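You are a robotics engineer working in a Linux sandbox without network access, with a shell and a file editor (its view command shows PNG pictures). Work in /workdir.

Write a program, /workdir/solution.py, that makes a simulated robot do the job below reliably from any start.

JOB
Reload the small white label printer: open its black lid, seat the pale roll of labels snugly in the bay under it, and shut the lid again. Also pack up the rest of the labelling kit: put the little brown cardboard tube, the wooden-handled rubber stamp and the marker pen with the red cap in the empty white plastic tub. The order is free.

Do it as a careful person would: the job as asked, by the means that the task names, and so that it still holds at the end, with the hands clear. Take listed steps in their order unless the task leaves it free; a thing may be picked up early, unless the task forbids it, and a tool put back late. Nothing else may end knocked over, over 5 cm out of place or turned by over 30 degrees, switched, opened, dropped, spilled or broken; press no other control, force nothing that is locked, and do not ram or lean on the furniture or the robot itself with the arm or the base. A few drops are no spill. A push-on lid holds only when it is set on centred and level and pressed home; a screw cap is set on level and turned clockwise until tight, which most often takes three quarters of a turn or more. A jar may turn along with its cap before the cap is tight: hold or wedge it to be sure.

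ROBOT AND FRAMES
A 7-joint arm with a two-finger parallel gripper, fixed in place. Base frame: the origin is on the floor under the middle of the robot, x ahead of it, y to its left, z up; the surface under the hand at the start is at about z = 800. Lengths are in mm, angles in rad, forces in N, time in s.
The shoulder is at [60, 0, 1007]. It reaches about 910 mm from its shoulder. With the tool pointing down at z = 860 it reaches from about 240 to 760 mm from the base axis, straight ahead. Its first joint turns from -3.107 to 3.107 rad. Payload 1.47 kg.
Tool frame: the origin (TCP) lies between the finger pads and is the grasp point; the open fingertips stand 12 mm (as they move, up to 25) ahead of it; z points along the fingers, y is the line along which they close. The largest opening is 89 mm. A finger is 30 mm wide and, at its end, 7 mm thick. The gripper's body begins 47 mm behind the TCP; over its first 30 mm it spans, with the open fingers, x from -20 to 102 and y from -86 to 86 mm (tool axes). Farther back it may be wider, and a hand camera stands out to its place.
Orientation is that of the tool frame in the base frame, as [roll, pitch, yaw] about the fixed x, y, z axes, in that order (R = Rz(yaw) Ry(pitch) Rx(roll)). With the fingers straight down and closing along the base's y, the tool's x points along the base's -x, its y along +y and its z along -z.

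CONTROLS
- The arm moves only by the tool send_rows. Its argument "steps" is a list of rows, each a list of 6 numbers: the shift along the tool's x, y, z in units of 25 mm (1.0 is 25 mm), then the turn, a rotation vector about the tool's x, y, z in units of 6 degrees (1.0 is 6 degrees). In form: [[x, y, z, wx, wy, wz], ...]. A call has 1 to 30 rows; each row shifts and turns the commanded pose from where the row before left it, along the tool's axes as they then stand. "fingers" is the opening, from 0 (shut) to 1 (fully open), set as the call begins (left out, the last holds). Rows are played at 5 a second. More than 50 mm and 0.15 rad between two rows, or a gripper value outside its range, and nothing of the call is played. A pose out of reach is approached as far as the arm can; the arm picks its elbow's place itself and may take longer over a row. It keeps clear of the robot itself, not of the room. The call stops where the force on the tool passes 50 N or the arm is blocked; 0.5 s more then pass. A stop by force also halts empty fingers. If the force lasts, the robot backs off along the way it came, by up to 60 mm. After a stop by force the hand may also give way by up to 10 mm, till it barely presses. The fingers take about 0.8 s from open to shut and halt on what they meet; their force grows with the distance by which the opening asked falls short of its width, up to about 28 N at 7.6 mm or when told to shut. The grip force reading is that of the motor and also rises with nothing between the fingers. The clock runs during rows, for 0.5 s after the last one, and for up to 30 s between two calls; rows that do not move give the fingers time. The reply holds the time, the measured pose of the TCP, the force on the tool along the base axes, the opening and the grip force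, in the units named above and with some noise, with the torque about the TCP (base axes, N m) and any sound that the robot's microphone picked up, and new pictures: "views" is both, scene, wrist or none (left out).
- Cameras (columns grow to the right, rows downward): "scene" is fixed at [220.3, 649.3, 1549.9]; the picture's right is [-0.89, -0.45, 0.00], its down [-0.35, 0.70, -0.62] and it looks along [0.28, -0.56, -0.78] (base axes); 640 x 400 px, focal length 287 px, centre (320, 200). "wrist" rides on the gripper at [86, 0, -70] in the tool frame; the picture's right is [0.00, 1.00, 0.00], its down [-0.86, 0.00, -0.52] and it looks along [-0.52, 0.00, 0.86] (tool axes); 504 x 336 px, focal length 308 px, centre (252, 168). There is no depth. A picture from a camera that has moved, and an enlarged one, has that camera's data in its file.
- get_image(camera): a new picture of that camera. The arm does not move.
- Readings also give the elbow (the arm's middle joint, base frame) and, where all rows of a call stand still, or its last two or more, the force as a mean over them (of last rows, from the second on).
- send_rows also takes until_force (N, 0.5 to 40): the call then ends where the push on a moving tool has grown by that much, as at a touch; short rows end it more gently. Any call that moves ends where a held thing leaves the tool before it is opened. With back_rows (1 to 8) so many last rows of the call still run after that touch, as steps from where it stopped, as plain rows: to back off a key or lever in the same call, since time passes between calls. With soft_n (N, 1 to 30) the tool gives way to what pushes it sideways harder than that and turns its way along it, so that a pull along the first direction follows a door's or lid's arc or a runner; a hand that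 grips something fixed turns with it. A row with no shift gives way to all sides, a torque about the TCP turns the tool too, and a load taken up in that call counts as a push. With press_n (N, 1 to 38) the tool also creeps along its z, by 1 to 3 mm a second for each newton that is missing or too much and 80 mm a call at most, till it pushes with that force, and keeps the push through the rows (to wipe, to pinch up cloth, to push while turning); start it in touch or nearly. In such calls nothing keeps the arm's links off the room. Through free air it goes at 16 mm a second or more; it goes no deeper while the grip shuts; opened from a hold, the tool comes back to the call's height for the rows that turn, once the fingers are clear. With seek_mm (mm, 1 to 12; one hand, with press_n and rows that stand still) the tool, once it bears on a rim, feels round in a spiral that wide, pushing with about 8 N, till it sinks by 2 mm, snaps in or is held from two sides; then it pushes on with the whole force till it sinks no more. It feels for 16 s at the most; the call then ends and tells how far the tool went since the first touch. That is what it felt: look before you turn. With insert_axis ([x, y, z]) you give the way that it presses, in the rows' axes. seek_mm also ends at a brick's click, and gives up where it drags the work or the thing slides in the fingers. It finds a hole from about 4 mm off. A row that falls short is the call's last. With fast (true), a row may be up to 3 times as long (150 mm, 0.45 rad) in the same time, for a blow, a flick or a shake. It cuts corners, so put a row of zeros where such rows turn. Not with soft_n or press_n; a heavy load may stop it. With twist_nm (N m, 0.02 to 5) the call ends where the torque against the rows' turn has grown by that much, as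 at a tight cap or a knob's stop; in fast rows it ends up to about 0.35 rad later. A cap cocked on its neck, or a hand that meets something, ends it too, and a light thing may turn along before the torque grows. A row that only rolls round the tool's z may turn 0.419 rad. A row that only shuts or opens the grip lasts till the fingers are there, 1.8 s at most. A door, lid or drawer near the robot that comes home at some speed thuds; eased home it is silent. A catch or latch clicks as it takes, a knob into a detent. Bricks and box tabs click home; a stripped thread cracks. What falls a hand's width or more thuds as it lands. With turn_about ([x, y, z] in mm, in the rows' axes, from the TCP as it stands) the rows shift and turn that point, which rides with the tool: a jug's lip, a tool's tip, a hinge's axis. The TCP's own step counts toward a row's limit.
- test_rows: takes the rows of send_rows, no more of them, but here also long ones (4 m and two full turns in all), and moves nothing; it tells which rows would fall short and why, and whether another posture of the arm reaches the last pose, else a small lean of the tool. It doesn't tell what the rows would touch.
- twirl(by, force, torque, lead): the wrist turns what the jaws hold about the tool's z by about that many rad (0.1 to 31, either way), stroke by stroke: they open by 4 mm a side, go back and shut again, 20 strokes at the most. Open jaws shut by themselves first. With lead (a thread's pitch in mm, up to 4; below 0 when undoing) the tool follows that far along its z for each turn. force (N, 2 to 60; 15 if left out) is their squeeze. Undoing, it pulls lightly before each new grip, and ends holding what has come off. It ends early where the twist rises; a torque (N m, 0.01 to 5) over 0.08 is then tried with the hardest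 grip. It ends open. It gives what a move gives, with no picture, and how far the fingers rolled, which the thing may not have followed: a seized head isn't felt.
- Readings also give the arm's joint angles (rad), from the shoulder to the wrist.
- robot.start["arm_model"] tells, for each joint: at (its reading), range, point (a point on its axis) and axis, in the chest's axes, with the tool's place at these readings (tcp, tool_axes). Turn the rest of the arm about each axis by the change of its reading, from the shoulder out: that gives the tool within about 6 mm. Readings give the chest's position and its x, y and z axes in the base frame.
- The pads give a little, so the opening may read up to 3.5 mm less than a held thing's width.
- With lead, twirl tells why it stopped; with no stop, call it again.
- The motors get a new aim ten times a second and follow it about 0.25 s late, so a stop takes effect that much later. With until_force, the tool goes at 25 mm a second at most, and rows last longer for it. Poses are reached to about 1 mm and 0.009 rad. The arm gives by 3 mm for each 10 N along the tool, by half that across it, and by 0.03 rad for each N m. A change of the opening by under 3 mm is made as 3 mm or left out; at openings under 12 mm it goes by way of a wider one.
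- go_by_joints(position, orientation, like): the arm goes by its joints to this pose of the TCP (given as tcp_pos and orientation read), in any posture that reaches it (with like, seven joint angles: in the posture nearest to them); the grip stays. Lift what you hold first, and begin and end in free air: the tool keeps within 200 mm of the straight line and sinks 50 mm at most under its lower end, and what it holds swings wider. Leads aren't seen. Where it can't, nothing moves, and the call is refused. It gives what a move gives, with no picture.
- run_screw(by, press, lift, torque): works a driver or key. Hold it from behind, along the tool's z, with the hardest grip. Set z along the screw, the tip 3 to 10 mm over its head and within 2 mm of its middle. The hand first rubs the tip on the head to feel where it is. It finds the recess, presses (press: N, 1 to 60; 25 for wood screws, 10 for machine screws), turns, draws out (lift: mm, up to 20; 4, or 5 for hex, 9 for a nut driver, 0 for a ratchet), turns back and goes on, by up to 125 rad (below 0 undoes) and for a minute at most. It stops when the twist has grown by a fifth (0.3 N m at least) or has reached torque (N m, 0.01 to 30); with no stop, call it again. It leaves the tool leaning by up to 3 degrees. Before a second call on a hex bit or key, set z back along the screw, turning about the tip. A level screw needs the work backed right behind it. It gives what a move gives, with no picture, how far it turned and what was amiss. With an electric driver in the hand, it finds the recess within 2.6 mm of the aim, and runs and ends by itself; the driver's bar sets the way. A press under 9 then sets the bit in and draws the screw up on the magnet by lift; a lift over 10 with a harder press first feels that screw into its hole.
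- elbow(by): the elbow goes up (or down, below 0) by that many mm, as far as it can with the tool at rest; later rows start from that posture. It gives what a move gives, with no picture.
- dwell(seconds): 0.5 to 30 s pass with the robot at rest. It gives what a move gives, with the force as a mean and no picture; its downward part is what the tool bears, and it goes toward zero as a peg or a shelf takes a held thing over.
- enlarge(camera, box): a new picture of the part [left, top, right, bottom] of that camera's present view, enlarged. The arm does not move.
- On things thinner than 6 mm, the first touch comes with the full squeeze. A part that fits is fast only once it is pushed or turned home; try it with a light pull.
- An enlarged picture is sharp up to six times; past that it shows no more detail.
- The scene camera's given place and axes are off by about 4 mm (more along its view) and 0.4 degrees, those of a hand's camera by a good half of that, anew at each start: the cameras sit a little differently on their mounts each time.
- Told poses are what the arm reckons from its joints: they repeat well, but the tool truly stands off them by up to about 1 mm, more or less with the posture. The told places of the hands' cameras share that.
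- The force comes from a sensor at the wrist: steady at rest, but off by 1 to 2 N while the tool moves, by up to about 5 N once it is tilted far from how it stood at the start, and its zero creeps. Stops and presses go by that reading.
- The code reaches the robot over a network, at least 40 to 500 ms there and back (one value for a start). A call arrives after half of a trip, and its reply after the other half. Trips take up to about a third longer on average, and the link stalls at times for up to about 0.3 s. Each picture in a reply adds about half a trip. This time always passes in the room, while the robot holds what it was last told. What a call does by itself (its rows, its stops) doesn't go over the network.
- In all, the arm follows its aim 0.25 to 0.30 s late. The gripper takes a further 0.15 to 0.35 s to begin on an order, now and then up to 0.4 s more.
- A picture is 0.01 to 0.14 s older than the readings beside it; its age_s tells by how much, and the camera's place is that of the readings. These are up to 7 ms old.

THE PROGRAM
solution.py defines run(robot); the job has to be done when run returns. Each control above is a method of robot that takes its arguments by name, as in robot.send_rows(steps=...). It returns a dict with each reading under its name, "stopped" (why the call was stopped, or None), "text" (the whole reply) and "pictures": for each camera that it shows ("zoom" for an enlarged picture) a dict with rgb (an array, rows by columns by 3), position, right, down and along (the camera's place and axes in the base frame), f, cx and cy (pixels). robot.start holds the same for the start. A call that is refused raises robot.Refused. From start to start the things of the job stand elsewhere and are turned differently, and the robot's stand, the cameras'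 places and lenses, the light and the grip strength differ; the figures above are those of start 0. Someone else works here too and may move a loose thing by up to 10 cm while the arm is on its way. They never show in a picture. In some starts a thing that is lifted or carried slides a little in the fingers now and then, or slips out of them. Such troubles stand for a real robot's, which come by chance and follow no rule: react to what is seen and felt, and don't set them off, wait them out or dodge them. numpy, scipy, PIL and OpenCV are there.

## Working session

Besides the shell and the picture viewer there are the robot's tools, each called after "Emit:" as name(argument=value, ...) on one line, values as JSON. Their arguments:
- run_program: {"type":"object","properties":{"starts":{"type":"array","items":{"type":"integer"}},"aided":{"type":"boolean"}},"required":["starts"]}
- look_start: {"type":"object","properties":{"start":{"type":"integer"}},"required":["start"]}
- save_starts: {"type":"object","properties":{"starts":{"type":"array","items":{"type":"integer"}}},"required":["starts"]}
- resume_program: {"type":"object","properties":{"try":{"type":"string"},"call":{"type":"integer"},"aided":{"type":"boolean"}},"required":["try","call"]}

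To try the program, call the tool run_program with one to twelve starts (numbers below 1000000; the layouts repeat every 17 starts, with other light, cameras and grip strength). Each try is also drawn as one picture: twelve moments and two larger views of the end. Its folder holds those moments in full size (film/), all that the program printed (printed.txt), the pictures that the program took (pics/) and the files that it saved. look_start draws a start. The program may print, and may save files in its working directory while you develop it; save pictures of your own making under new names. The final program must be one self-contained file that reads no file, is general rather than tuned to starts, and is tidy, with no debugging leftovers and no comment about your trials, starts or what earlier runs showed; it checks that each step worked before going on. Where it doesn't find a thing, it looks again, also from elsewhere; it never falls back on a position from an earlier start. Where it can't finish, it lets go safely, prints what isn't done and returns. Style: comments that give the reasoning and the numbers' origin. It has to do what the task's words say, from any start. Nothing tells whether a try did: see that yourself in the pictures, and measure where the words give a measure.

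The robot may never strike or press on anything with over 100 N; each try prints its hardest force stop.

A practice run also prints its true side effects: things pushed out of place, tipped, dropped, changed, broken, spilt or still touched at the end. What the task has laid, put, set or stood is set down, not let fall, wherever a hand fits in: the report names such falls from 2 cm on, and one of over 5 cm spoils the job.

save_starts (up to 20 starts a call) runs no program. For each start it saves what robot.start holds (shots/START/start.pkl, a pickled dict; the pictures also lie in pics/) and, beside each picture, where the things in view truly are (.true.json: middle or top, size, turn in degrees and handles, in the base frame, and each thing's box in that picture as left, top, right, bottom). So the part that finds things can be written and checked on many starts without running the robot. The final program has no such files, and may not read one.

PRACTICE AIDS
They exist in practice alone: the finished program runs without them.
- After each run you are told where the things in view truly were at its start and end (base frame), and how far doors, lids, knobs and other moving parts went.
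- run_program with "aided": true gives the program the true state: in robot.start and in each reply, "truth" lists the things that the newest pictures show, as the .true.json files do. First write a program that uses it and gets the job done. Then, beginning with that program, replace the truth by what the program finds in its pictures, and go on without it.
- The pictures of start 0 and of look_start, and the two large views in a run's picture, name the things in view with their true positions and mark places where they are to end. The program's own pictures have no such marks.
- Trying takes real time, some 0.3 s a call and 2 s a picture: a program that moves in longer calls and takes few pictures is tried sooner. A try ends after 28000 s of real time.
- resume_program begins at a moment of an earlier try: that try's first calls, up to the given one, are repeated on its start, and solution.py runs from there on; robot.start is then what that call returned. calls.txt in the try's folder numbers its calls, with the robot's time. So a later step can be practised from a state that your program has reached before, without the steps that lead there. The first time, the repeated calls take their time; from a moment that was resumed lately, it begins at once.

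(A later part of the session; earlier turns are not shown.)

View /workdir/tmp/b.png

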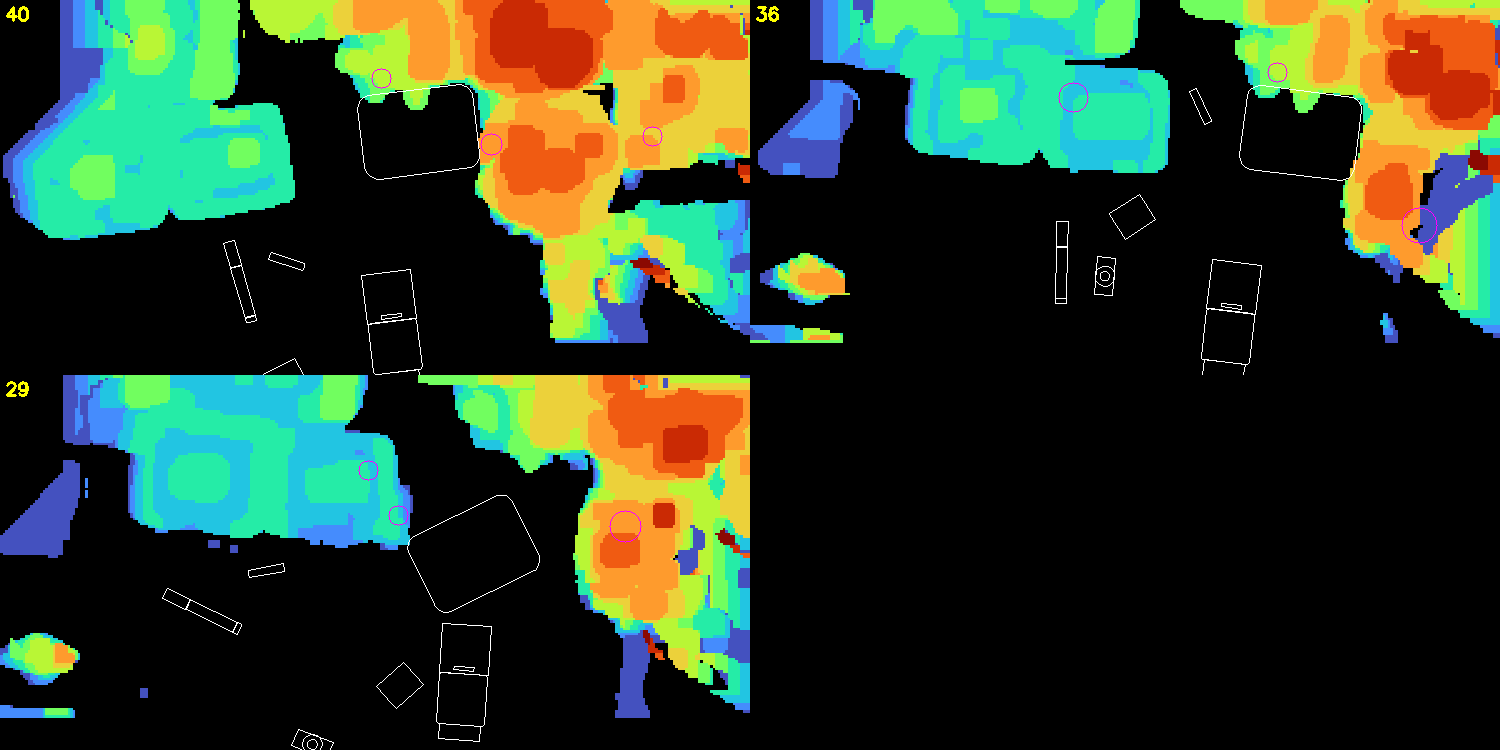

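```bash
cd /workdir && cat build.sh && wc -l src/*.py && cat src/a_head.py src/b_models.py
```

```text
#!/bin/bash
cd /workdir
cat src/a_head.py src/b_models.py src/c_vision.py src/d_arm.py src/e_plan.py src/f_job.py > solution.py
[ "$1" = dev ] && cat src/z_dev.py >> solution.py
python -c "import solution" && wc -l solution.py
  108 src/a_head.py
  140 src/b_models.py
  299 src/c_vision.py
  169 src/d_arm.py
  259 src/e_plan.py
  504 src/f_job.py
   44 src/z_dev.py
 1523 total
"""Reload the label printer and pack the rest of the labelling kit into the empty tub.

Everything is found with the hand camera, by fitting the outlines of simple solid models to
its pictures. Each thing is looked at again just before it is touched, since it may have been
moved, and every grip, set-down and lid stroke is checked before the next step begins.

Lengths are in mm, angles in rad, forces in N. A thing's own frame has its origin on the
surface that it rests on, x along its length and z up. Its pose is (x, y, z, yaw) in the base
frame. The hand's orientation is given as a heading (where its camera side points) and a lean
(a level vector: which way the fingertips tilt from straight down, and by how much).
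"""
import copy
import itertools
from collections import defaultdict
from dataclasses import dataclass, replace
from functools import cached_property, lru_cache, partial

import cv2
import numpy as np
from scipy import ndimage
from scipy.spatial.transform import Rotation

TABLE = 800.0                           # height of the counter
UP = np.array([0.0, 0.0, 1.0])
UPRIGHT = np.zeros(3)                   # no lean


# ---------------------------------------------------------------------------------- geometry

def ahead(angle):
    """The level unit vector with this heading."""
    return np.array([np.cos(angle), np.sin(angle), 0.0])


def wrap(angle, period=2 * np.pi):
    return (angle + period / 2) % period - period / 2


def turn(rotvec):
    return Rotation.from_rotvec(rotvec).as_matrix()


def to_base(pose, points):
    return np.asarray(points, float) @ turn(UP * pose[3]).T + pose[:3]


def to_own(pose, points):
    return (np.asarray(points, float) - pose[:3]) @ turn(UP * pose[3])


def tool_axes(heading, lean=UPRIGHT):
    return turn(np.cross(lean, UP)) @ turn(UP * heading) @ np.diag([1.0, -1.0, -1.0])


def heading_and_lean(axes):
    """The inverse of tool_axes."""
    level = axes[:, 2] * [1, 1, 0]
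    size = np.linalg.norm(level)
    lean = level * np.arctan2(size, -axes[2, 2]) / max(size, 1e-9)
    x = turn(np.cross(UP, lean)) @ axes[:, 0]
    return np.arctan2(x[1], x[0]), lean


def box(xs, ys, zs):
    return np.array(list(itertools.product(xs, ys, zs)), float)


def circle(radius, count=24):
    angles = np.arange(count) * 2 * np.pi / count
    return radius * np.cos(angles), radius * np.sin(angles)


def rod(radius, start, end):
    """A cylinder that lies on the ground along x."""
    y, z = circle(radius)
    return np.vstack([np.c_[np.full_like(y, x), y, z + radius] for x in (start, end)])


def discs(*levels):
    """A solid of revolution about z, from (radius, height) pairs."""
    return np.vstack([np.c_[(*circle(radius), np.full(24, z))] for radius, z in levels])


def rounded(half_x, half_y, radius, z):
    """A level rectangle with round corners."""
    x, y = circle(radius, 32)
    return np.c_[x + np.sign(x + 1e-6) * (half_x - radius),
                 y + np.sign(y + 1e-6) * (half_y - radius), np.full(32, z)]


def skin(solids, spacing):
    """Points about this far apart on the faces of the boxes that enclose these solids."""
    points = []
    for solid in solids:
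        low, high = solid.min(0), solid.max(0)
        grid = box(*(np.linspace(a, b, max(round((b - a) / spacing), 1) + 1)
                     for a, b in zip(low, high)))
        points.append(grid[((grid == low) | (grid == high)).any(1)])
    return np.vstack(points)


def box_distance(points, solid):
    """Signed distance from the box that encloses the points of `solid`."""
    low, high = solid.min(0), solid.max(0)
    out = np.maximum(low - points, points - high)
    return np.linalg.norm(np.maximum(out, 0), axis=-1) + np.minimum(out.max(-1), 0)


# ------------------------------------------------------------------------------------ models

@dataclass(eq=False)
class Shape:
    """A thing in one resting position, as convex parts. Later parts hide earlier ones."""
    parts: list                         # (colour, corner points)
    key: int                            # the part whose colour blob starts a search
    period: float                       # the turn after which it looks the same again
    grain: float                        # the step of a first rough fit, finer than its narrowest part
    filled: tuple = None                # the parts that show one even colour (default: all)
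    rings: tuple = (0.25, 0.65)         # where they show it, from the middle (0) to the outline (1)

    def tipped(self, rotvec):
        """The same thing after it has fallen over by this rotation."""
        parts = [(colour, points @ turn(rotvec).T) for colour, points in self.parts]
        every = np.vstack([points for _, points in parts])
        shift = (every.min(0) + every.max(0)) / 2 * [1, 1, 0] + UP * every[:, 2].min()
        return Shape([(colour, points - shift) for colour, points in parts],
                     self.key, 2 * np.pi, self.grain, self.filled)


# The sizes below are those of the things themselves.
ROLL_RADIUS, ROLL_LENGTH = 24.0, 57.0
TUBE_RADIUS, TUBE_LENGTH = 6.0, 57.0
PEN_RADIUS = 8.5
KNOB_RADIUS, KNOB_HEIGHT = 16.0, 62.0
TUB_HALF = np.array([92.5, 67.5])       # the outside of its 7 mm wide rim
TUB_CORNER, TUB_HEIGHT, TUB_FLOOR = 22.0, 60.0, 4.0
TUB_TAPER = 0.19                        # its walls draw in by 10 mm from rim to floor
# The printer's x runs from its paper tray to the hinge at its back.
HINGE = np.array([92.0, 0.0, 75.0])
BAY = np.array([53.0, 0.0, 14.0])       # middle of the floor of the 68 mm square bay
BAY_RIM, LID_TOP = 72.0, 78.0
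BAY_SIDES = box(np.arange(20, 87, 3), (-36, 36), [BAY_RIM])
BAY_MIDDLE = BAY + box(np.arange(-10, 11, 5), np.arange(-15, 16, 5), [2 * ROLL_RADIUS])
TAB, TAB_WIDTH, TAB_TOP = np.array([22.0, 0.0, 87.0]), 32.0, 94.0
LID_AJAR, LID_OPEN = np.radians([54, 105])      # half way, and at the hinge's stop

ROLL = Shape([("pale", rod(ROLL_RADIUS, -ROLL_LENGTH / 2, ROLL_LENGTH / 2))], 0, np.pi, 8)
ROLL_ON_END = Shape([("pale", discs((ROLL_RADIUS, 0), (ROLL_RADIUS, ROLL_LENGTH)))], 0, 0.1, 8)
TUBE = Shape([("wood", rod(TUBE_RADIUS, -TUBE_LENGTH / 2, TUBE_LENGTH / 2))], 0, np.pi, 5)
PEN = Shape([("red", rod(PEN_RADIUS, -67, -59)), ("pale", rod(PEN_RADIUS, -59, 23)),
             ("red", rod(9, 25, 65))], 2, 2 * np.pi, 6)
STAMP = Shape([("wood", box((-30, 30), (-14, 14), (3, 18))),
               ("wood", discs((7.5, 18), (7.5, 36))),
               ("wood", discs((7.5, 36), (14.5, 54), (KNOB_RADIUS, KNOB_HEIGHT), (15, 68),
                              (11.5, 74), (5, 78)))],
              2, np.pi, 7, filled=(1, 2))       # the block bears a white label
# A fallen stamp rests on its knob and on a long or on a short edge of its block.
STAMP_ON_SIDE = STAMP.tipped([np.pi / 2, 0, 0])
STAMP_ON_END = STAMP.tipped([0, np.radians(107), 0])
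TUB = Shape([("pale", rounded(*TUB_HALF, TUB_CORNER, TUB_HEIGHT - 1))], 0, np.pi, 20,
            rings=(0.8, 0.9))                   # what lies in it puts its floor in shadow


def swung(points, angle):
    """Points of the shut lid, once it is open by this angle."""
    return (np.asarray(points, float) - HINGE) @ turn([0, angle, 0]).T + HINGE


def printer_shape(lid_angle):
    body = np.vstack([rounded(41, 39, 6, z) for z in (10, 61)]) + [-27, 0, 0]
    return Shape([("green", box((-92, -68), (-33, 33), (33, 34))),
                  ("pale", box((14, 92), (-39, 39), (6, BAY_RIM))),
                  ("pale", body),
                  ("dark", swung(box((14, 92), (-39, 39), (73, LID_TOP)), lid_angle)),
                  ("dark", swung(box((19, 25), (-16, 16), (LID_TOP, TAB_TOP)), lid_angle))],
                 2, 2 * np.pi, 8, filled=(0, 2, 3))     # the open bay is dark with shadow


PRINTER_SHUT, PRINTER_AJAR, PRINTER_OPEN = map(printer_shape, (0.0, LID_AJAR, LID_OPEN))

SHAPES = {"printer": [PRINTER_SHUT, PRINTER_AJAR, PRINTER_OPEN], "tub": [TUB],
          "roll": [ROLL, ROLL_ON_END], "pen": [PEN],
          "stamp": [STAMP, STAMP_ON_SIDE, STAMP_ON_END], "tube": [TUBE]}


@dataclass(eq=False)
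class Thing:
    shape: Shape
    pose: np.ndarray
    score: float = 1.0                  # how well the picture matched, 0 to 1
    seen: float = 1.0                   # the share of its outline that was in the picture

    def solids(self):
        return [to_base(self.pose, points) for _, points in self.shape.parts]

    def distance(self, points):
        """Signed distance of base frame points from this thing; for the tub, from its wall."""
        own = to_own(self.pose, points)
        if self.shape is not TUB:
            return np.min([box_distance(own, solid) for _, solid in self.shape.parts], axis=0)
        depth = TUB_HEIGHT - own[..., 2]
        across = np.abs(beyond_rim(own) + 3.5 + TUB_TAPER * np.maximum(depth, 0)) - 3.5
        return np.where(depth > 0, across, np.hypot(np.maximum(across, 0), depth))


def beyond_rim(own):
    """How far points in the tub's frame lie outside its rim, seen from above."""
    out = np.abs(own[..., :2]) - TUB_HALF + TUB_CORNER
    return (np.linalg.norm(np.maximum(out, 0), axis=-1) + np.minimum(out.max(-1), 0)
            - TUB_CORNER)


CAMERA = np.array([86.0, 0.0, -70.0])   # in the tool frame
CAMERA_TILT = np.arcsin(0.5174)         # it looks back toward the fingertips by this much
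FULL_OPENING = 89.0


def tip_length(opening):
    """How far the fingertips stand ahead of the TCP: 12 mm wide open, 25 mm at most.

    The fingers swing on 55 mm links, which stand straight at an opening of 18 mm.
    """
    return np.sqrt(55.0 ** 2 - (opening / 2 - 9) ** 2) - 30.0


def finger_boxes(opening):
    """Both fingers in the tool frame: tip plate, the rib on its back, joint, link and knuckle."""
    tip, half = tip_length(opening), opening / 2
    one = [box((-15, 15), (half, half + 7), (tip - 38, tip)),
           box((-8, 8), (half + 7, half + 14), (tip - 38, tip - 7)),
           box((-16, 16), (half, half + 19), (tip - 57, tip - 35)),
           box((-12, 12), (half + 12, half + 34), (tip - 68, tip - 54)),
           box((-7, 7), (half + 30, min(half + 50, 86)), (tip - 85, tip - 64))]
    return one + [solid * [1, -1, 1] for solid in one]


# Palm, housing, wrist, the block on the housing's back, the camera's bracket and the camera.
HAND_BODY = [box((-24, 24), (-51, 51), (-85, -47)), box((-35, 35), (-50, 50), (-147, -85)),
             box((-42, 42), (-50, 50), (-220, -147)), box((-56, -35), (-18, 18), (-120, -83)),
             box((35, 72), (-10, 10), (-125, -88)), box((72, 110), (-18, 18), (-100, -62))]


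@lru_cache
def hand_points(opening):
    """Points all over the hand, in the tool frame."""
    return np.vstack([skin(finger_boxes(opening), 12), skin(HAND_BODY, 20)])
```

```bash
cd /workdir && cat src/c_vision.py
```

```text
# ------------------------------------------------------------------------------------ vision

MAT_DRIFT = np.array([0.15, 0.015, 0.015])


def ramp(value, low, high):
    """0 at `low`, 1 at `high`, straight in between."""
    return np.clip((value - low) / (high - low), 0, 1)


def blur(image, sigma):
    return cv2.GaussianBlur(image, (0, 0), sigma)


def log_colour(rgb):
    """Brightness, red over green and green over blue, as logarithms: light only shifts them."""
    log = np.log(rgb + 4)
    return np.stack([log.mean(-1), log[..., 0] - log[..., 1], log[..., 1] - log[..., 2]], -1)


def mat_colour(colours, guess):
    """The commonest colour near `guess`."""
    colours = colours[::4, ::4].reshape(-1, 3)
    for spread in ([0.3, 0.04, 0.04], [0.15, 0.03, 0.03], [0.1, 0.03, 0.03]):
        weights = np.exp(-0.5 * (((colours - guess) / spread) ** 2).sum(1)) + 1e-12
        guess = weights @ colours / weights.sum()
    return guess


def bare_ground(colours):
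    """1 on large smooth areas. Fruit, crates and bowls are full of edges."""
    colours = blur(colours, 1.0) * np.float32([1, 2, 2])
    slope = np.sqrt((np.array(np.gradient(colours, axis=(0, 1))) ** 2).sum((0, 3)))
    smooth = cv2.morphologyEx(np.uint8(slope < 0.03), cv2.MORPH_OPEN, np.ones((5, 5)))
    _, areas, sizes, _ = cv2.connectedComponentsWithStats(smooth)
    return np.float32(sizes[areas, cv2.CC_STAT_AREA] > 4000) * smooth


class View:
    """A picture of the hand camera, with its colours taken relative to the grey mat."""

    def __init__(self, reply, mat=None, offset=(0.0, 0.0), held=()):
        picture = reply["pictures"]["wrist"]
        self.axes = np.array([picture[k] for k in ("right", "down", "along")], float)
        self.position = np.array(picture["position"], float) + np.dot(offset, self.axes[:2])
        self.focal = picture["f"]
        self.centre = np.array([picture["cx"], picture["cy"]]) - 0.5    # as array indices
        rgb = blur(picture["rgb"].astype(np.float32), 0.6)
        self.size = rgb.shape[:2]
        self.picture = np.uint8(np.sqrt(255 * rgb))     # with the shadows lifted
        colours = log_colour(rgb)
        if mat is None:                 # the mat fills most of the middle of a first view
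            rows, columns = self.size
            middle = colours[rows // 8:rows * 5 // 8, columns // 3:columns * 5 // 6]
            mat = mat_colour(colours, np.median(middle.reshape(-1, 3), axis=0))
        # Exposure changes a little with the view, tint hardly does.
        self.mat = mat + np.clip(mat_colour(colours, mat) - mat, -MAT_DRIFT, MAT_DRIFT)
        light, warm, yellow = np.moveaxis((colours - self.mat).astype(np.float32), -1, 0)
        # Typical (light, warm, yellow): white things (0.7, 0, 0.1), the tub (0.55, -0.07, 0),
        # wood and card (0.3, 0.18, 0.35), the cap (0, 0.9, 0.1), the tray (-0.35, -0.35, 0.2).
        pale = (ramp(light, 0.12, 0.35) * ramp(np.abs(warm), 0.2, 0.13)
                * ramp(yellow, 0.33, 0.25) * ramp(warm + yellow, -0.22, -0.14))
        self.match = {
            "pale": pale, "dark": 1 - pale,
            "wood": ramp(yellow, 0.14, 0.25) * ramp(warm, 0.03, 0.1) * ramp(warm, 0.6, 0.45),
            "red": ramp(warm - yellow, 0.1, 0.3) * ramp(warm, 0.2, 0.35),
            "green": ramp(warm, -0.08, -0.2)}
        # Edges are placed on plain differences, which blur alike on both of their sides. Each
        # is scaled so that a clear edge of that colour gives a step of about 2.
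        scale = np.exp(self.mat[0] + np.array([[2, 1], [-1, 1], [-1, -2]]) @ self.mat[1:] / 3)
        red, green, blue = np.moveaxis(rgb / scale.astype(np.float32), -1, 0)
        self.edge = {"pale": (red + green + blue) * 1.3, "wood": (red - blue) * 5,
                     "red": (red - green) * 4, "green": (green - red) * 16}
        self.blurred = {}
        # Fruit skin has white highlights, so its green is spread a little to cover them.
        self.fruit = blur(ramp(yellow - warm, 0.15, 0.35) * self.match["green"], 4) > 0.12
        self.bare = bare_ground(colours)
        tcp = np.array(reply["tcp_pos"], float)
        axes = Rotation.from_euler("xyz", reply["orientation"]).as_matrix()
        own = [solid @ axes.T + tcp for solid in finger_boxes(reply["width"]) + list(held)]
        self.visible = 1 - self.cover(own, 5).astype(np.float32)

    def project(self, points):
        local = (points - self.position) @ self.axes.T
        return self.centre + self.focal * local[..., :2] / np.maximum(local[..., 2:], 5)

    def on_level(self, pixel, height):
        """Where the ray through a pixel meets the level plane at this height."""
        ray = (pixel - self.centre) / self.focal @ self.axes[:2] + self.axes[2]
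        return self.position + ray * (height - self.position[2]) / np.minimum(ray[..., 2:], -1e-3)

    def pixel_size(self, points):
        return np.maximum((points - self.position) @ self.axes[2], 5) / self.focal

    def cover(self, solids, margin=0):
        """The pixels that these convex solids cover."""
        mask = np.zeros(self.size, np.uint8)
        for solid in solids:
            corners = np.clip(self.project(solid), -5000, 5000).round().astype(np.int32)
            cv2.fillConvexPoly(mask, cv2.convexHull(corners), 1)
        return cv2.dilate(mask, np.ones((2 * margin + 1,) * 2, np.uint8))

    def without(self, things):
        """This view, with the parts that these things take up left out."""
        view = copy.copy(self)
        solids = [solid for thing in things for solid in thing.solids()]
        view.visible = self.visible * (1 - self.cover(solids, 2))
        return view

    def share(self, image, points):
        """The mean of an image over those of the points that are in view."""
        pixels = self.project(points)[None]
        shown = self.sample(self.visible, pixels)
        return (self.sample(image, pixels) * shown).sum() / (shown.sum() + 0.5)

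    def ground_map(self, things):
        """1 on bare ground and on these things, -1 on clutter, 0 where it does not show."""
        known, near = self.bare > 0, self.bare > 0
        for thing in things:            # fruit may hang over the tub's rim
            own = ~self.fruit if thing.shape is TUB else True
            known = known | (self.cover(thing.solids()) > 0) & own
            near = near | (self.cover(thing.solids(), 8) > 0) & own
        # Mere lines, such as the mat's border and the edges of shadows, are no clutter.
        disc = cv2.getStructuringElement(cv2.MORPH_ELLIPSE, (17, 17))
        clutter = cv2.morphologyEx(np.uint8(~near), cv2.MORPH_OPEN, disc)
        return (np.float32(known) - clutter) * self.visible

    @staticmethod
    def sample(image, pixels, outside=0.0):
        pixels = np.ascontiguousarray(pixels, np.float32)
        return cv2.remap(image, pixels, None, cv2.INTER_LINEAR, borderValue=outside)

    def edge_map(self, colour, reach):
        """The edge image of a colour, smoothed to suit samples `reach` pixels off the edge."""
        step = max(round(np.log2(reach) * 2), 0)
        if (colour, step) not in self.blurred:
            self.blurred[colour, step] = blur(self.edge[colour], 0.55 * 2 ** (step / 2))
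        return self.blurred[colour, step]


def surface_points(first, second):
    """Points on the surfaces that show in two views, taken side by side 45 mm apart."""
    baseline = second.position - first.position
    right = baseline / np.linalg.norm(baseline)
    down = np.cross(first.axes[2], right)
    axes = np.array([right, down / np.linalg.norm(down), np.cross(right, down)])
    lens = np.array([[first.focal, 0, first.centre[0]], [0, first.focal, first.centre[1]], [0, 0, 1]])
    # Both are turned so that their rows run along the baseline. The matcher needs a left margin.
    pair = [np.pad(cv2.warpPerspective(view.picture, lens @ axes @ view.axes.T @ np.linalg.inv(lens),
                                       view.size[::-1]), ((0, 0), (96, 0), (0, 0)))
            for view in (first, second)]
    # Shifts of 16 to 96 pixels cover depths of 860 to 145 mm. The rest are the usual settings.
    matcher = cv2.StereoSGBM_create(minDisparity=16, numDisparities=80, blockSize=7, P1=1200, P2=4700,
                                    disp12MaxDiff=1, preFilterCap=31, uniquenessRatio=15,
                                    speckleWindowSize=150, speckleRange=1)
    shifts = matcher.compute(*pair)[:, 96:] / 16
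    rows, columns = np.indices(first.size)
    rays = np.stack([columns, rows, np.ones(first.size)], -1) @ np.linalg.inv(lens).T @ axes
    depths = first.focal * np.linalg.norm(baseline) / np.maximum(shifts, 16)
    points = first.position + depths[..., None] * rays
    shown = [view.sample(view.visible, view.project(points)) > 0.9 for view in (first, second)]
    return points[(shifts >= 16) & shown[0] & shown[1]]


class Template:
    """What a shape should look like near one pose: points on its outline and inside it."""

    def __init__(self, view, shape, pose):
        self.view = view
        hulls = []
        for _, points in shape.parts:
            pixels = view.project(to_base(pose, points)).astype(np.float32)
            order = cv2.convexHull(pixels, returnPoints=False)[:, 0]
            sides = np.roll(pixels[order], -1, 0) - pixels[order]
            lengths = np.linalg.norm(sides, axis=1) + 1e-6
            normals = sides[:, ::-1] * [1, -1] / lengths[:, None]
            hulls.append((points[order], lengths, normals, (normals * pixels[order]).sum(1)))
        colours = np.array([colour for colour, _ in shape.parts] + ["none"])

        def part_at(pixels):
            top = np.full(len(pixels), -1)
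            for index, (_, _, normals, limits) in enumerate(hulls):
                top[(pixels @ normals.T <= limits).all(1)] = index
            return top

        spacing = sum(hull[1].sum() for hull in hulls) / 140
        self.outline, self.inside = [], []
        for index, (corners, lengths, normals, _) in enumerate(hulls):
            ends = np.cumsum(lengths)
            along = np.arange(0.5 * min(spacing, ends[-1]), ends[-1], spacing)
            side = np.searchsorted(ends, along)
            share = ((ends[side] - along) / lengths[side])[:, None]
            points = corners[side] * share + np.roll(corners, -1, 0)[side] * (1 - share)
            pixels, normals = view.project(to_base(pose, points)), normals[side]
            within, beyond = part_at(pixels - normals), colours[part_at(pixels + 2 * normals)]
            colour = colours[index]
            keep = (within == index) & (beyond != colour)
            if colour == "dark":        # the lid is as dark as the mat: only its edge on white
                keep, normals = keep & (beyond == "pale"), -normals
            if keep.any():
                self.outline.append(("pale" if colour == "dark" else colour,
                                     points[keep], normals[keep]))
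            if shape.filled is None or index in shape.filled:
                middle = points.mean(0)
                inner = np.vstack([middle + (points[::3] - middle) * k for k in shape.rings])
                inner = inner[part_at(view.project(to_base(pose, inner))) == index]
                if len(inner):
                    self.inside.append((colour, inner))

    def pixels(self, poses, points):
        cos, sin = np.cos(poses[:, 3:]), np.sin(poses[:, 3:])
        x, y, z = points.T
        turned = np.stack([cos * x - sin * y, sin * x + cos * y, z + 0 * cos], -1)
        return self.view.project(turned + poses[:, None, :3])

    def rate(self, poses, reach):
        """(match, share of the outline in view) for each pose.

        The match is the colour step across the outline, `reach` pixels to either side, times
        the share of the inside that has the right colour.
        """
        view = self.view
        steps, shown, fills, fill_shown = [], [], [], []
        for colour, points, normals in self.outline:
            pixels, image = self.pixels(poses, points), view.edge_map(colour, reach)
            inner, outer = pixels - reach * normals, pixels + reach * normals
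            steps.append(np.tanh(view.sample(image, inner) - view.sample(image, outer)))
            shown.append(view.sample(view.visible, inner) * view.sample(view.visible, outer))
        for colour, points in self.inside:
            pixels = self.pixels(poses, points)
            fills.append(view.sample(view.match[colour], pixels))
            fill_shown.append(view.sample(view.visible, pixels))
        if not steps or not fills:
            return np.zeros(len(poses)), np.zeros(len(poses))
        steps, shown, fills, fill_shown = map(np.hstack, (steps, shown, fills, fill_shown))
        step = np.maximum((steps * shown).sum(1), 0) / (shown.sum(1) + 3)
        fill = (fills * fill_shown).sum(1) / (fill_shown.sum(1) + 0.5)
        return step * fill, shown.mean(1)


def best_nearby(view, shape, pose, step, turns):
    """The best pose on a grid two steps to each side, and `turns` steps round."""
    radius = max(np.linalg.norm(points[:, :2], axis=1).max() for _, points in shape.parts)
    shifts = np.arange(-2, 3) * step
    grid = itertools.product(shifts, shifts, [0], np.arange(-turns, turns + 1) * step / radius)
    poses = pose + np.array(list(grid))
    reach = max(max(step, 1.8) / view.pixel_size(pose[:3]), 1.5)    # models are good to 2 mm
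    score, seen = Template(view, shape, pose).rate(poses, reach)
    best = np.argmax(score * ramp(seen, 0.2, 0.5))      # do not slide out of the picture
    return Thing(shape, poses[best], score[best], seen[best])


def rated(view, thing, slack):
    """The thing as it stands, rated by a view in which it may be off by `slack` mm."""
    reach = max(slack / view.pixel_size(thing.pose[:3]), 1.5)
    [score], [seen] = Template(view, thing.shape, thing.pose).rate(thing.pose[None], reach)
    return replace(thing, score=score, seen=seen)


def refine(view, thing, step=None):
    """Fit a thing that lies within two steps of its given pose, to a quarter of a mm."""
    step = step or thing.shape.grain
    while step > 0.15:
        thing = best_nearby(view, thing.shape, thing.pose, step, 2)
        step *= 0.55
    return thing


def search(view, shape, allowed, ground=TABLE):
    """Fit the shape to the blobs of its colour at which allowed(point) holds; best first."""
    colour, points = shape.parts[shape.key]
    half = np.ptp(points, axis=0)[:2].min() / 2
    key = points.mean(0) * [1, 1, 0] + UP * (points[:, 2].max() - min(half, 12))
    radius = half / view.pixel_size(view.on_level(view.centre, ground + key[2]))
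    shrink = max(radius / 4, 1)         # blobs show as well in a smaller picture
    image = cv2.resize(view.match[colour] * view.visible, None, fx=1 / shrink, fy=1 / shrink,
                       interpolation=cv2.INTER_AREA)
    blobs = blur(image, 0.7 * radius / shrink) - blur(image, 1.8 * radius / shrink)
    rough = []
    for _ in range(30):
        row, column = np.unravel_index(blobs.argmax(), blobs.shape)
        if blobs[row, column] < 0.1 or len(rough) == 8:
            break
        cv2.circle(blobs, (int(column), int(row)), int(1.5 * radius / shrink) + 1, 0, -1)
        spot = view.on_level((np.array([column, row]) + 0.5) * shrink - 0.5, ground + key[2])
        if allowed(spot):
            starts = [np.append(spot - turn(UP * yaw) @ key, yaw)
                      for yaw in np.arange(0, shape.period - 0.01, np.pi / 12)]
            rough.append(max((best_nearby(view, shape, pose, shape.grain, 1) for pose in starts),
                             key=trust))
    return sorted((refine(view, thing) for thing in rough if thing.score > 0.15),
                  key=trust, reverse=True)


def trust(thing):
    """A match counts for less where much of the thing was hidden."""
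    return thing.score * (0.4 + 0.6 * ramp(thing.seen, 0.3, 0.9))
```

```bash
cd /workdir && cat src/d_arm.py src/e_plan.py
```

```text
# --------------------------------------------------------------------------------------- arm

SHOULDER = np.array([60.0, 0.0, 1007.0])
UPPER_ARM, FOREARM = 298.0, 351.0
WRIST_BALL = discs((20, -52), (45, -32), (55, 0))[::3]          # its lower half, from its centre
LEAST_REACH, EASY_REACH, FULL_REACH = 170.0, 595.0, 625.0       # from shoulder to wrist centre
EASY_TWIST, FULL_TWIST = np.radians([145, 170])                 # the last joint stops at 175


class Trouble(Exception):
    """A step did not work out."""


def azimuth(point):
    return np.arctan2(point[1] - SHOULDER[1], point[0] - SHOULDER[0])


@dataclass(eq=False)
class Hand:
    """A pose of the hand. Its heading is not wrapped, so that turns keep off the joint's stop."""
    tcp: np.ndarray
    heading: float
    lean: np.ndarray

    @classmethod
    def of(cls, tcp, axes, twist=0.0):
        return cls(np.array(tcp, float), *heading_and_lean(axes)).unwound(twist)

    @classmethod
    def with_tips(cls, point, axes, opening):
        """The pose that has the middle of the fingertips at this point."""
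        return cls.of(point - axes[:, 2] * tip_length(opening), axes)

    @classmethod
    def looking_down(cls, camera, heading):
        """The pose that has the camera at this point, looking straight down."""
        axes = tool_axes(heading, ahead(heading) * CAMERA_TILT)
        return cls.of(camera - axes @ CAMERA, axes)

    @cached_property
    def axes(self):
        return tool_axes(self.heading, self.lean)

    def unwound(self, twist=0.0):
        """The same pose, its heading written within half a turn of outward plus `twist`."""
        middle = azimuth(self.tcp) + twist
        return Hand(self.tcp, middle + wrap(self.heading - middle), self.lean)

    def shifted(self, by):
        return Hand(self.tcp + by, self.heading, self.lean)

    def to_base(self, points):
        return points @ self.axes.T + self.tcp

    def to_tool(self, points):
        return (points - self.tcp) @ self.axes

    def twist(self):
        return abs(self.heading - azimuth(self.tcp))

    def wrist(self):
        """From shoulder to wrist centre, which lies 247 mm behind the TCP and 76 mm inward."""
        along = self.axes[:, 2]
        outward = self.tcp - SHOULDER
        outward = outward - along * (outward @ along)
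        return self.tcp - 247 * along - 76 * outward / np.linalg.norm(outward) - SHOULDER

    def reach(self):
        return np.linalg.norm(self.wrist())

    def points(self, opening):
        """Points all over the hand and the wrist, in the base frame."""
        return np.vstack([self.to_base(hand_points(opening)), SHOULDER + self.wrist() + WRIST_BALL])

    def elbow_back(self):
        """How far behind the shoulder the raised elbow comes, toward the scene camera's mast."""
        reach = self.reach()
        bend = (UPPER_ARM ** 2 + reach ** 2 - FOREARM ** 2) / (2 * UPPER_ARM * reach)
        return -UPPER_ARM * np.cos(np.arcsin(self.wrist()[2] / reach) + np.arccos(min(bend, 1)))

    def within_reach(self):
        """This pose, drawn toward the robot as far as the arm needs."""
        hand = self
        while hand.reach() > FULL_REACH and hand.tcp[0] > 400:
            hand = hand.shifted(-5 * ahead(azimuth(hand.tcp)))
        return hand

    def way_to(self, goal, step):
        """Poses up to the goal, at most `step` mm and 0.135 rad apart (a row may turn 0.15)."""
        shift, spin, tilt = goal.tcp - self.tcp, goal.heading - self.heading, goal.lean - self.lean
        turned = np.hypot(spin, np.linalg.norm(tilt))
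        count = int(max(np.linalg.norm(shift) / step, turned / 0.135)) + 1
        return [Hand(self.tcp + t * shift, self.heading + t * spin, self.lean + t * tilt)
                for t in np.arange(1, count + 1) / count]


class Arm:
    def __init__(self, robot):
        self.robot = robot
        self.clicks = 0                 # how many the microphone has picked up
        self.note(robot.start)

    def note(self, reply):
        axes = Rotation.from_euler("xyz", reply["orientation"]).as_matrix()
        self.hand = Hand.of(reply["tcp_pos"], axes, twist=-reply["joint angles"][6])
        self.opening = reply["width"]
        self.clicks += "click" in str(reply.get("heard"))
        self.reply = reply
        return reply

    def follow(self, goals, step=45, opening=None, **options):
        """Go through these poses in straight lines. Returns why it stopped early, if it did."""
        way = [self.hand]
        for goal in goals:
            way += way[-1].way_to(goal, step)
        if opening is not None:
            options["fingers"] = float(np.clip(opening / FULL_OPENING, 0, 1))
        for first in range(1, len(way), 30):
            part = [self.hand] + way[first:first + 30]
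            rows = [[*a.to_tool(b.tcp) / 25,
                     *Rotation.from_matrix(a.axes.T @ b.axes).as_rotvec(degrees=True) / 6]
                    for a, b in zip(part, part[1:])]
            reply = self.note(self.robot.send_rows(steps=np.array(rows).tolist(), **options))
            if reply["stopped"]:
                return reply["stopped"]
            # At the limit of its reach or of a joint, the arm falls short without a stop.
            if (np.linalg.norm(self.hand.tcp - part[-1].tcp) > 6
                    or np.abs(self.hand.axes - part[-1].axes).max() > 0.06):
                return "the arm fell short"
        return None

    def move(self, *goals, **options):
        stop = self.follow(goals, **options)
        if stop:
            raise Trouble(f"a move ended early: {stop}")

    def swing(self, *goals, **options):
        """A move through free air. If the arm's posture stops it, raise the elbow and go on."""
        if abs(self.reply["joint angles"][2]) > 0.9:    # the elbow has drifted down to one side
            self.note(self.robot.elbow(by=200))
        stop = self.follow(goals, **options)
        if stop and "force" not in stop:
            self.note(self.robot.elbow(by=200))
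            stop = self.follow(goals[-2:], step=20, **options)
        if stop:
            raise Trouble(f"a move ended early: {stop}")

    def grip(self, opening):
        """Drive the fingers and give them a second to get there. Returns the opening read."""
        self.note(self.robot.send_rows(steps=[[0.0] * 6] * 5,
                                       fingers=float(np.clip(opening / FULL_OPENING, 0, 1))))
        return self.opening

    def press(self, force):
        """Push along the fingers with this force, for a second and a half."""
        self.note(self.robot.send_rows(steps=[[0.0] * 6] * 8, press_n=force))

    def picture(self):
        """A picture of the hand camera. The still row lets the arm settle for it."""
        return self.note(self.robot.send_rows(steps=[[0.0] * 6], views="wrist"))

    def unwind(self):
        """Bring the joints back to a plain posture, elbow up, high over the counter."""
        point = SHOULDER + 380 * ahead(azimuth(self.hand.tcp)) + 130 * UP
        angle = float(azimuth(point))
        self.note(self.robot.go_by_joints(position=point.tolist(), orientation=[np.pi, 0, angle],
                                          like=[angle, -0.3, 0, 1.6, 0, 1.6, 0]))


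# ---------------------------------------------------------------------------------- planning

HOVER = 110.0                           # a thing is approached from this far above
RELEASE = 5.0                           # each finger opens by this much to let go
STACKING = 8.0                          # the cost of standing the stamp on another thing
LEANS = np.radians([0, 12, -12, 24, -24])


@dataclass(eq=False)
class Grip:
    """A way to hold a thing, in the thing's own frame."""
    point: np.ndarray                   # what comes between the pads
    depth: float                        # how far the fingertips go past that point
    width: float
    heading: float
    lean: float                         # toward the heading
    play: float                         # room beside each finger on the way down
    penalty: float = 0.0

    def opening(self):
        return self.width + 2 * self.play

    def hand(self, pose, roll=0.0):
        """The hand on a thing at this pose; `roll` turns both about the thing's length."""
        axes = (turn(UP * pose[3]) @ turn([roll, 0, 0])
                @ tool_axes(self.heading, ahead(self.heading) * self.lean))
        return Hand.with_tips(to_base(pose, self.point) + axes[:, 2] * self.depth, axes, self.width)


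def grips(point, depth, width, headings, leans=LEANS, penalty=0.0):
    for heading, lean, play in itertools.product(headings, leans, (11.0, 6.0)):
        # The lower corner of a leaning finger, 15 mm from its middle, stays 2 mm off the ground.
        deepest = (point[2] - 2 - 15 * abs(np.sin(lean))) / np.cos(lean)
        yield Grip(np.array(point, float), min(depth, deepest), width, heading, lean, play,
                   penalty + (play < 10) + max(2 - deepest, 0) * 0.5)


ACROSS, BY_ENDS = (0.0, np.pi), (np.pi / 2, -np.pi / 2)     # headings on a thing's x
ALL_ROUND = np.arange(12) * np.pi / 6
# A roll that stands on end is taken with this lean and laid down with a quarter turn less. The
# two keep the back of the hand and the camera equally far off the counter.
STEEP = np.radians(58)
# Roll and fingers together are wider than the bay, so the roll goes in held by the top 11 mm
# of its ends. It then slides the last 2 cm, where no finger fits.
ROLL_DEPTH = 11.0
SEATING_GRIPS = list(grips((0, 0, ROLL_RADIUS), ROLL_DEPTH - ROLL_RADIUS, ROLL_LENGTH, BY_ENDS))
GRIPS = {
    PEN: [*grips((0, 0, PEN_RADIUS), 6, 2 * PEN_RADIUS, ACROSS),
          *grips((-32, 0, PEN_RADIUS), 6, 2 * PEN_RADIUS, ACROSS, penalty=4.0)],
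    TUBE: [*grips((0, 0, TUBE_RADIUS), 4, 2 * TUBE_RADIUS, ACROSS, penalty=1.0),
           *grips((0, 0, TUBE_RADIUS), 4, TUBE_LENGTH, BY_ENDS)],
    STAMP: list(grips((0, 0, KNOB_HEIGHT), 14, 2 * KNOB_RADIUS, ALL_ROUND)),
    ROLL: [*grips((0, 0, ROLL_RADIUS), 10, 2 * ROLL_RADIUS, ACROSS, penalty=12.0),
           *grips((0, 0, ROLL_RADIUS), 0, ROLL_LENGTH, BY_ENDS, penalty=12.0)],
    ROLL_ON_END: list(grips((0, 0, ROLL_LENGTH / 2), 10, 2 * ROLL_RADIUS, ALL_ROUND, [STEEP]))}
[USUAL_STAMP_GRIP, _] = grips((0, 0, KNOB_HEIGHT), 14, 2 * KNOB_RADIUS, [np.pi / 2], LEANS[1:2])
[ROLL_LAID_OVER, _] = grips((0, 0, ROLL_RADIUS), 10, 2 * ROLL_RADIUS, [0.0], [STEEP - np.pi / 2])
for fallen, headings in ((STAMP_ON_SIDE, BY_ENDS), (STAMP_ON_END, ACROSS)):
    knob = fallen.parts[2][1][48:72].mean(0)        # the middle of the knob's widest disc
    GRIPS[fallen] = list(grips(knob, 12, 2 * KNOB_RADIUS, headings))


def strain(hand, hover=HOVER):
    """The cost of a pose to the arm, with the hover above it: 0 is easy, 50 is out of reach."""
    above = hand.shifted(UP * hover)
    near, far = sorted([hand.reach(), above.reach()])
    return (3 * ramp(far, EASY_REACH, FULL_REACH) + max(far - FULL_REACH, LEAST_REACH - near, 0)
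            + np.interp(hand.twist(), [1.0, EASY_TWIST, FULL_TWIST, np.pi], [0, 3, 25, 100])
            + 4 * ramp(above.elbow_back(), 60, 160) + 3 * np.linalg.norm(hand.lean))


def crowding(gap):
    """The cost of passing a thing by this gap: none from 10 mm on, 10 at 2 mm, then steep."""
    return 10 * ramp(gap, 10, 2) ** 2 + 5 * np.maximum(2 - gap, 0)


class Clutter:
    """Where things that are no part of the job stand, as a cost for each place in space.

    A place is clear if some picture shows bare ground behind it, which gives sharp outlines,
    or if it lies above the surface that pairs of pictures have measured there.
    """
    CORNER, CELL = np.array([340.0, -450.0, TABLE]), np.array([4.0, 4.0, 25.0])
    CELLS = (150, 300, 12)

    def __init__(self):
        self.suspect, self.clear = np.zeros((2, *self.CELLS), bool)
        self.tops = np.full(self.CELLS[:2], 250.0)      # till measured, anything may be tall
        self.tall = np.zeros(self.CELLS[:2], bool)
        self.costs = np.zeros(self.CELLS)

    def measure(self, surfaces):
        """Take the heights over the counter from these sets of surface points."""
        heights = np.ma.masked_all((len(surfaces), *self.CELLS[:2]))
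        for layer, points in zip(heights, surfaces):
            points = points[np.argsort(points[:, 2])]   # so that the highest is written last
            cells = np.round((points - self.CORNER) / self.CELL).astype(int)[:, :2]
            inside = ((cells >= 0) & (cells < self.CELLS[:2])).all(1)
            layer[tuple(cells[inside].T)] = points[inside, 2] - TABLE
        # Medians get rid of false matches. Glossy fruit seems up to 20 mm lower than it is.
        tops = ndimage.median_filter(np.ma.median(heights, axis=0).filled(0), 3)
        unmeasured = ndimage.minimum_filter(heights.mask.all(0), 7)
        self.tops = np.where(unmeasured, self.tops, ndimage.maximum_filter(tops, 7) + 20)
        # What is taller than any thing of the job is clutter, whatever its colour.
        self.tall = ndimage.binary_opening(tops > TAB_TOP + 20, np.ones((4, 4)))

    def add(self, view, things):
        places = self.CORNER + np.indices(self.CELLS).reshape(3, self.CELLS[0], -1).T * self.CELL
        marks = view.sample(view.ground_map(things), view.project(places)).T.reshape(self.CELLS)
        # What shows nearer than x = 390 is the counter's edge or the robot's foot.
        behind = view.on_level(view.project(places), TABLE)[..., 0].T.reshape(self.CELLS)
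        self.suspect |= (marks < -0.5) & (behind > 390)
        self.clear |= marks > 0.5
        below = np.arange(self.CELLS[2]) * self.CELL[2] <= self.tops[..., None]
        # Nothing is thinner than three cells, or hangs out by more than 70 mm from its foot.
        blocked = ndimage.binary_opening(self.suspect & ~self.clear, np.ones((3, 3, 1)))
        blocked &= ndimage.distance_transform_edt(~blocked[..., :1], self.CELL) < 70
        blocked = (blocked | self.tall[..., None]) & below
        # The hand comes from above, so a place is as bad as any over it.
        blocked = np.maximum.accumulate(blocked[..., ::-1], axis=2)[..., ::-1]
        self.costs = np.zeros(self.CELLS)
        for level in np.flatnonzero(blocked.any((0, 1))):
            outside, inside = (ndimage.distance_transform_edt(mask, self.CELL[0])
                               for mask in (~blocked[..., level], blocked[..., level]))
            # Fruit is piled loosely and topples at a touch: give it a cell more, and twice the cost.
            self.costs[..., level] = 2 * crowding(outside - inside - self.CELL[0])

    def cost(self, points):
        """The cost of the worst point in each set of points."""
        cells = np.moveaxis((points - self.CORNER) / self.CELL, -1, 0)
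        return ndimage.map_coordinates(self.costs, cells, order=1).max(-1)


class Counter:
    """What is known of the counter: the things of the job, and the clutter round them."""

    def __init__(self):
        self.things = {}
        self.clutter = Clutter()
        self.failed = []                # (name, hand) of grips and set-downs that went wrong

    def others(self, *names):
        return [thing for name, thing in self.things.items() if name not in names]

    def packed(self, name):
        """What lies in the tub, other than this thing."""
        return [thing for thing in self.others(name, "tub") if self.in_tub(thing.pose[:3])]

    @staticmethod
    def gap(points, things):
        """The least distance of each set of points from these things."""
        return np.min([thing.distance(points).min(-1) for thing in things]
                      + [np.full(points.shape[:-2], 100.0)], axis=0)

    def risk(self, name, points):
        """The cost of lowering each set of points, which belong to a thing or its hand, to here."""
        packed = [thing for thing in self.packed(name) if thing.shape is not STAMP]
        rest = [thing for thing in self.others(name) if thing not in packed]
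        gap = np.minimum(self.gap(points, rest), self.gap(points[:, ::3] + UP * 35, rest))
        # To touch what already lies in the tub does little harm.
        return (crowding(gap) + 0.3 * np.minimum(crowding(self.gap(points, packed)), 40)
                + self.clutter.cost(points))

    def failures(self, name, hand):
        """How often taking this thing or setting it down went wrong with the hand about here."""
        return sum(other == name and np.linalg.norm(hand.tcp - tried.tcp) < 25
                   and abs(hand.heading - tried.heading) < 0.4 for other, tried in self.failed)

    def grip_costs(self, name, choices):
        """{grip: cost} for taking a thing in each of these ways, cheapest first."""
        costs = {}
        for grip in choices:
            hand = grip.hand(self.things[name].pose)
            risk = self.risk(name, hand.points(grip.opening())[None])[0]
            costs[grip] = grip.penalty + strain(hand) + risk + 6 * self.failures(name, hand)
        return dict(sorted(costs.items(), key=lambda entry: entry[1]))

    def spots_in_tub(self, name, shape):
        """(cost, pose) of the places on the tub's floor that have room for this shape."""
        tub = self.things["tub"]
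        body = skin([points for _, points in shape.parts], 12)
        grid = box(np.arange(-60, 61, 10), np.arange(-40, 41, 8), [TUB_FLOOR])
        poses, bodies = [], []
        for yaw in np.arange(24) * np.pi / 12:
            points = grid[:, None] + body @ turn(UP * yaw).T
            fits = beyond_rim(points).max(1) < -17      # rim and taper take 17 mm
            poses += [np.append(point, tub.pose[3] + yaw) for point in to_base(tub.pose, grid[fits])]
            bodies += list(to_base(tub.pose, points[fits]))
        bodies = np.array(bodies)
        costs = self.risk(name, bodies)
        # The stamp falls over unless it stands on the bare floor, so it needs a place of its own.
        if name == "stamp":
            costs += STACKING * (self.gap(bodies, self.packed(name)) < 2)
        elif self.things.get("stamp") not in self.packed(name):
            costs += np.min([cost + STACKING * (Thing(STAMP, pose).distance(bodies).min(1) < 4)
                             for cost, pose in self.stamp_places()], axis=0)
        return [(costs[index], poses[index]) for index in np.argsort(costs)[:600]]

    def stamp_places(self):
        """(cost, pose) of the best place for the stamp in each 30 mm square of the tub."""
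        squares = defaultdict(list)
        for cost, pose in self.spots_in_tub("stamp", STAMP):
            squares[tuple(pose[:2] // 30)].append((cost, pose))
        return [self.best_place("stamp", STAMP, USUAL_STAMP_GRIP, spots)[:2]
                for spots in squares.values()]

    def spots_on_mat(self, name, near):
        """(cost, pose) of bare places round a point, with room for the hand on all sides."""
        grid = box(np.arange(360, 640, 20), np.arange(-100, 500, 20), [TABLE])
        patch = grid[:, None] + np.vstack([discs((radius, 10)) for radius in (25, 50, 75)])
        costs = (crowding(self.gap(patch, self.others(name)) - 10) + self.clutter.cost(patch)
                 + 0.01 * np.linalg.norm(grid[:, :2] - near[:2], axis=1))
        return [(costs[index], np.append(grid[index], yaw))
                for index in np.argsort(costs)[:10] for yaw in np.arange(12) * np.pi / 6]

    def in_tub(self, point):
        return "tub" in self.things and beyond_rim(to_own(self.things["tub"].pose, point)) < -7

    def best_place(self, name, shape, grip, spots):
        """(cost, pose, hand) of the best of these spots for a thing that is held this way."""
        options, opening = [], grip.width + 2 * RELEASE
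        for roll in LEANS if shape in (PEN, TUBE) and grip.heading in ACROSS else [0.0]:
            for yaw in {pose[3] for _, pose in spots}:
                hand = grip.hand(np.array([0, 0, 0, yaw]), roll)
                # A finger that is rolled down meets the ground before the thing does.
                tips = hand.to_base(np.vstack(finger_boxes(opening)))
                hand = hand.shifted(UP * max(1 - tips[:, 2].min(), 0))
                for cost, pose in spots:
                    if pose[3] == yaw:
                        there = hand.shifted(pose[:3]).unwound()
                        options.append((cost + strain(there), pose, there))
        options.sort(key=lambda option: option[0])
        best = (np.inf, None, None)
        while options and options[0][0] < best[0] - 0.3:
            batch, options = options[:50], options[50:]
            risks = self.risk(name, np.array([hand.points(opening) for _, _, hand in batch]))
            for (cost, pose, hand), risk in zip(batch, risks):
                cost += risk + 25 * self.failures(name, hand)
                if cost < best[0]:
                    best = (cost, pose, hand)
        return best

    def packing_grip(self, name):
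        """The grip that suits both where a thing lies and where it is to go in the tub."""
        shape = self.things[name].shape
        spots = self.spots_in_tub(name, shape)
        tried, best = set(), (np.inf, None)
        for grip, cost in self.grip_costs(name, GRIPS[shape]).items():
            if cost + spots[0][0] > best[0]:
                break
            kind = (grip.width, grip.lean, grip.point[0] * np.cos(grip.heading))
            if kind not in tried:       # grips of one kind fit the tub alike
                tried.add(kind)
                total = cost + self.best_place(name, shape, grip, spots)[0]
                if total < best[0]:
                    best = (total, grip)
        return best[1]
```

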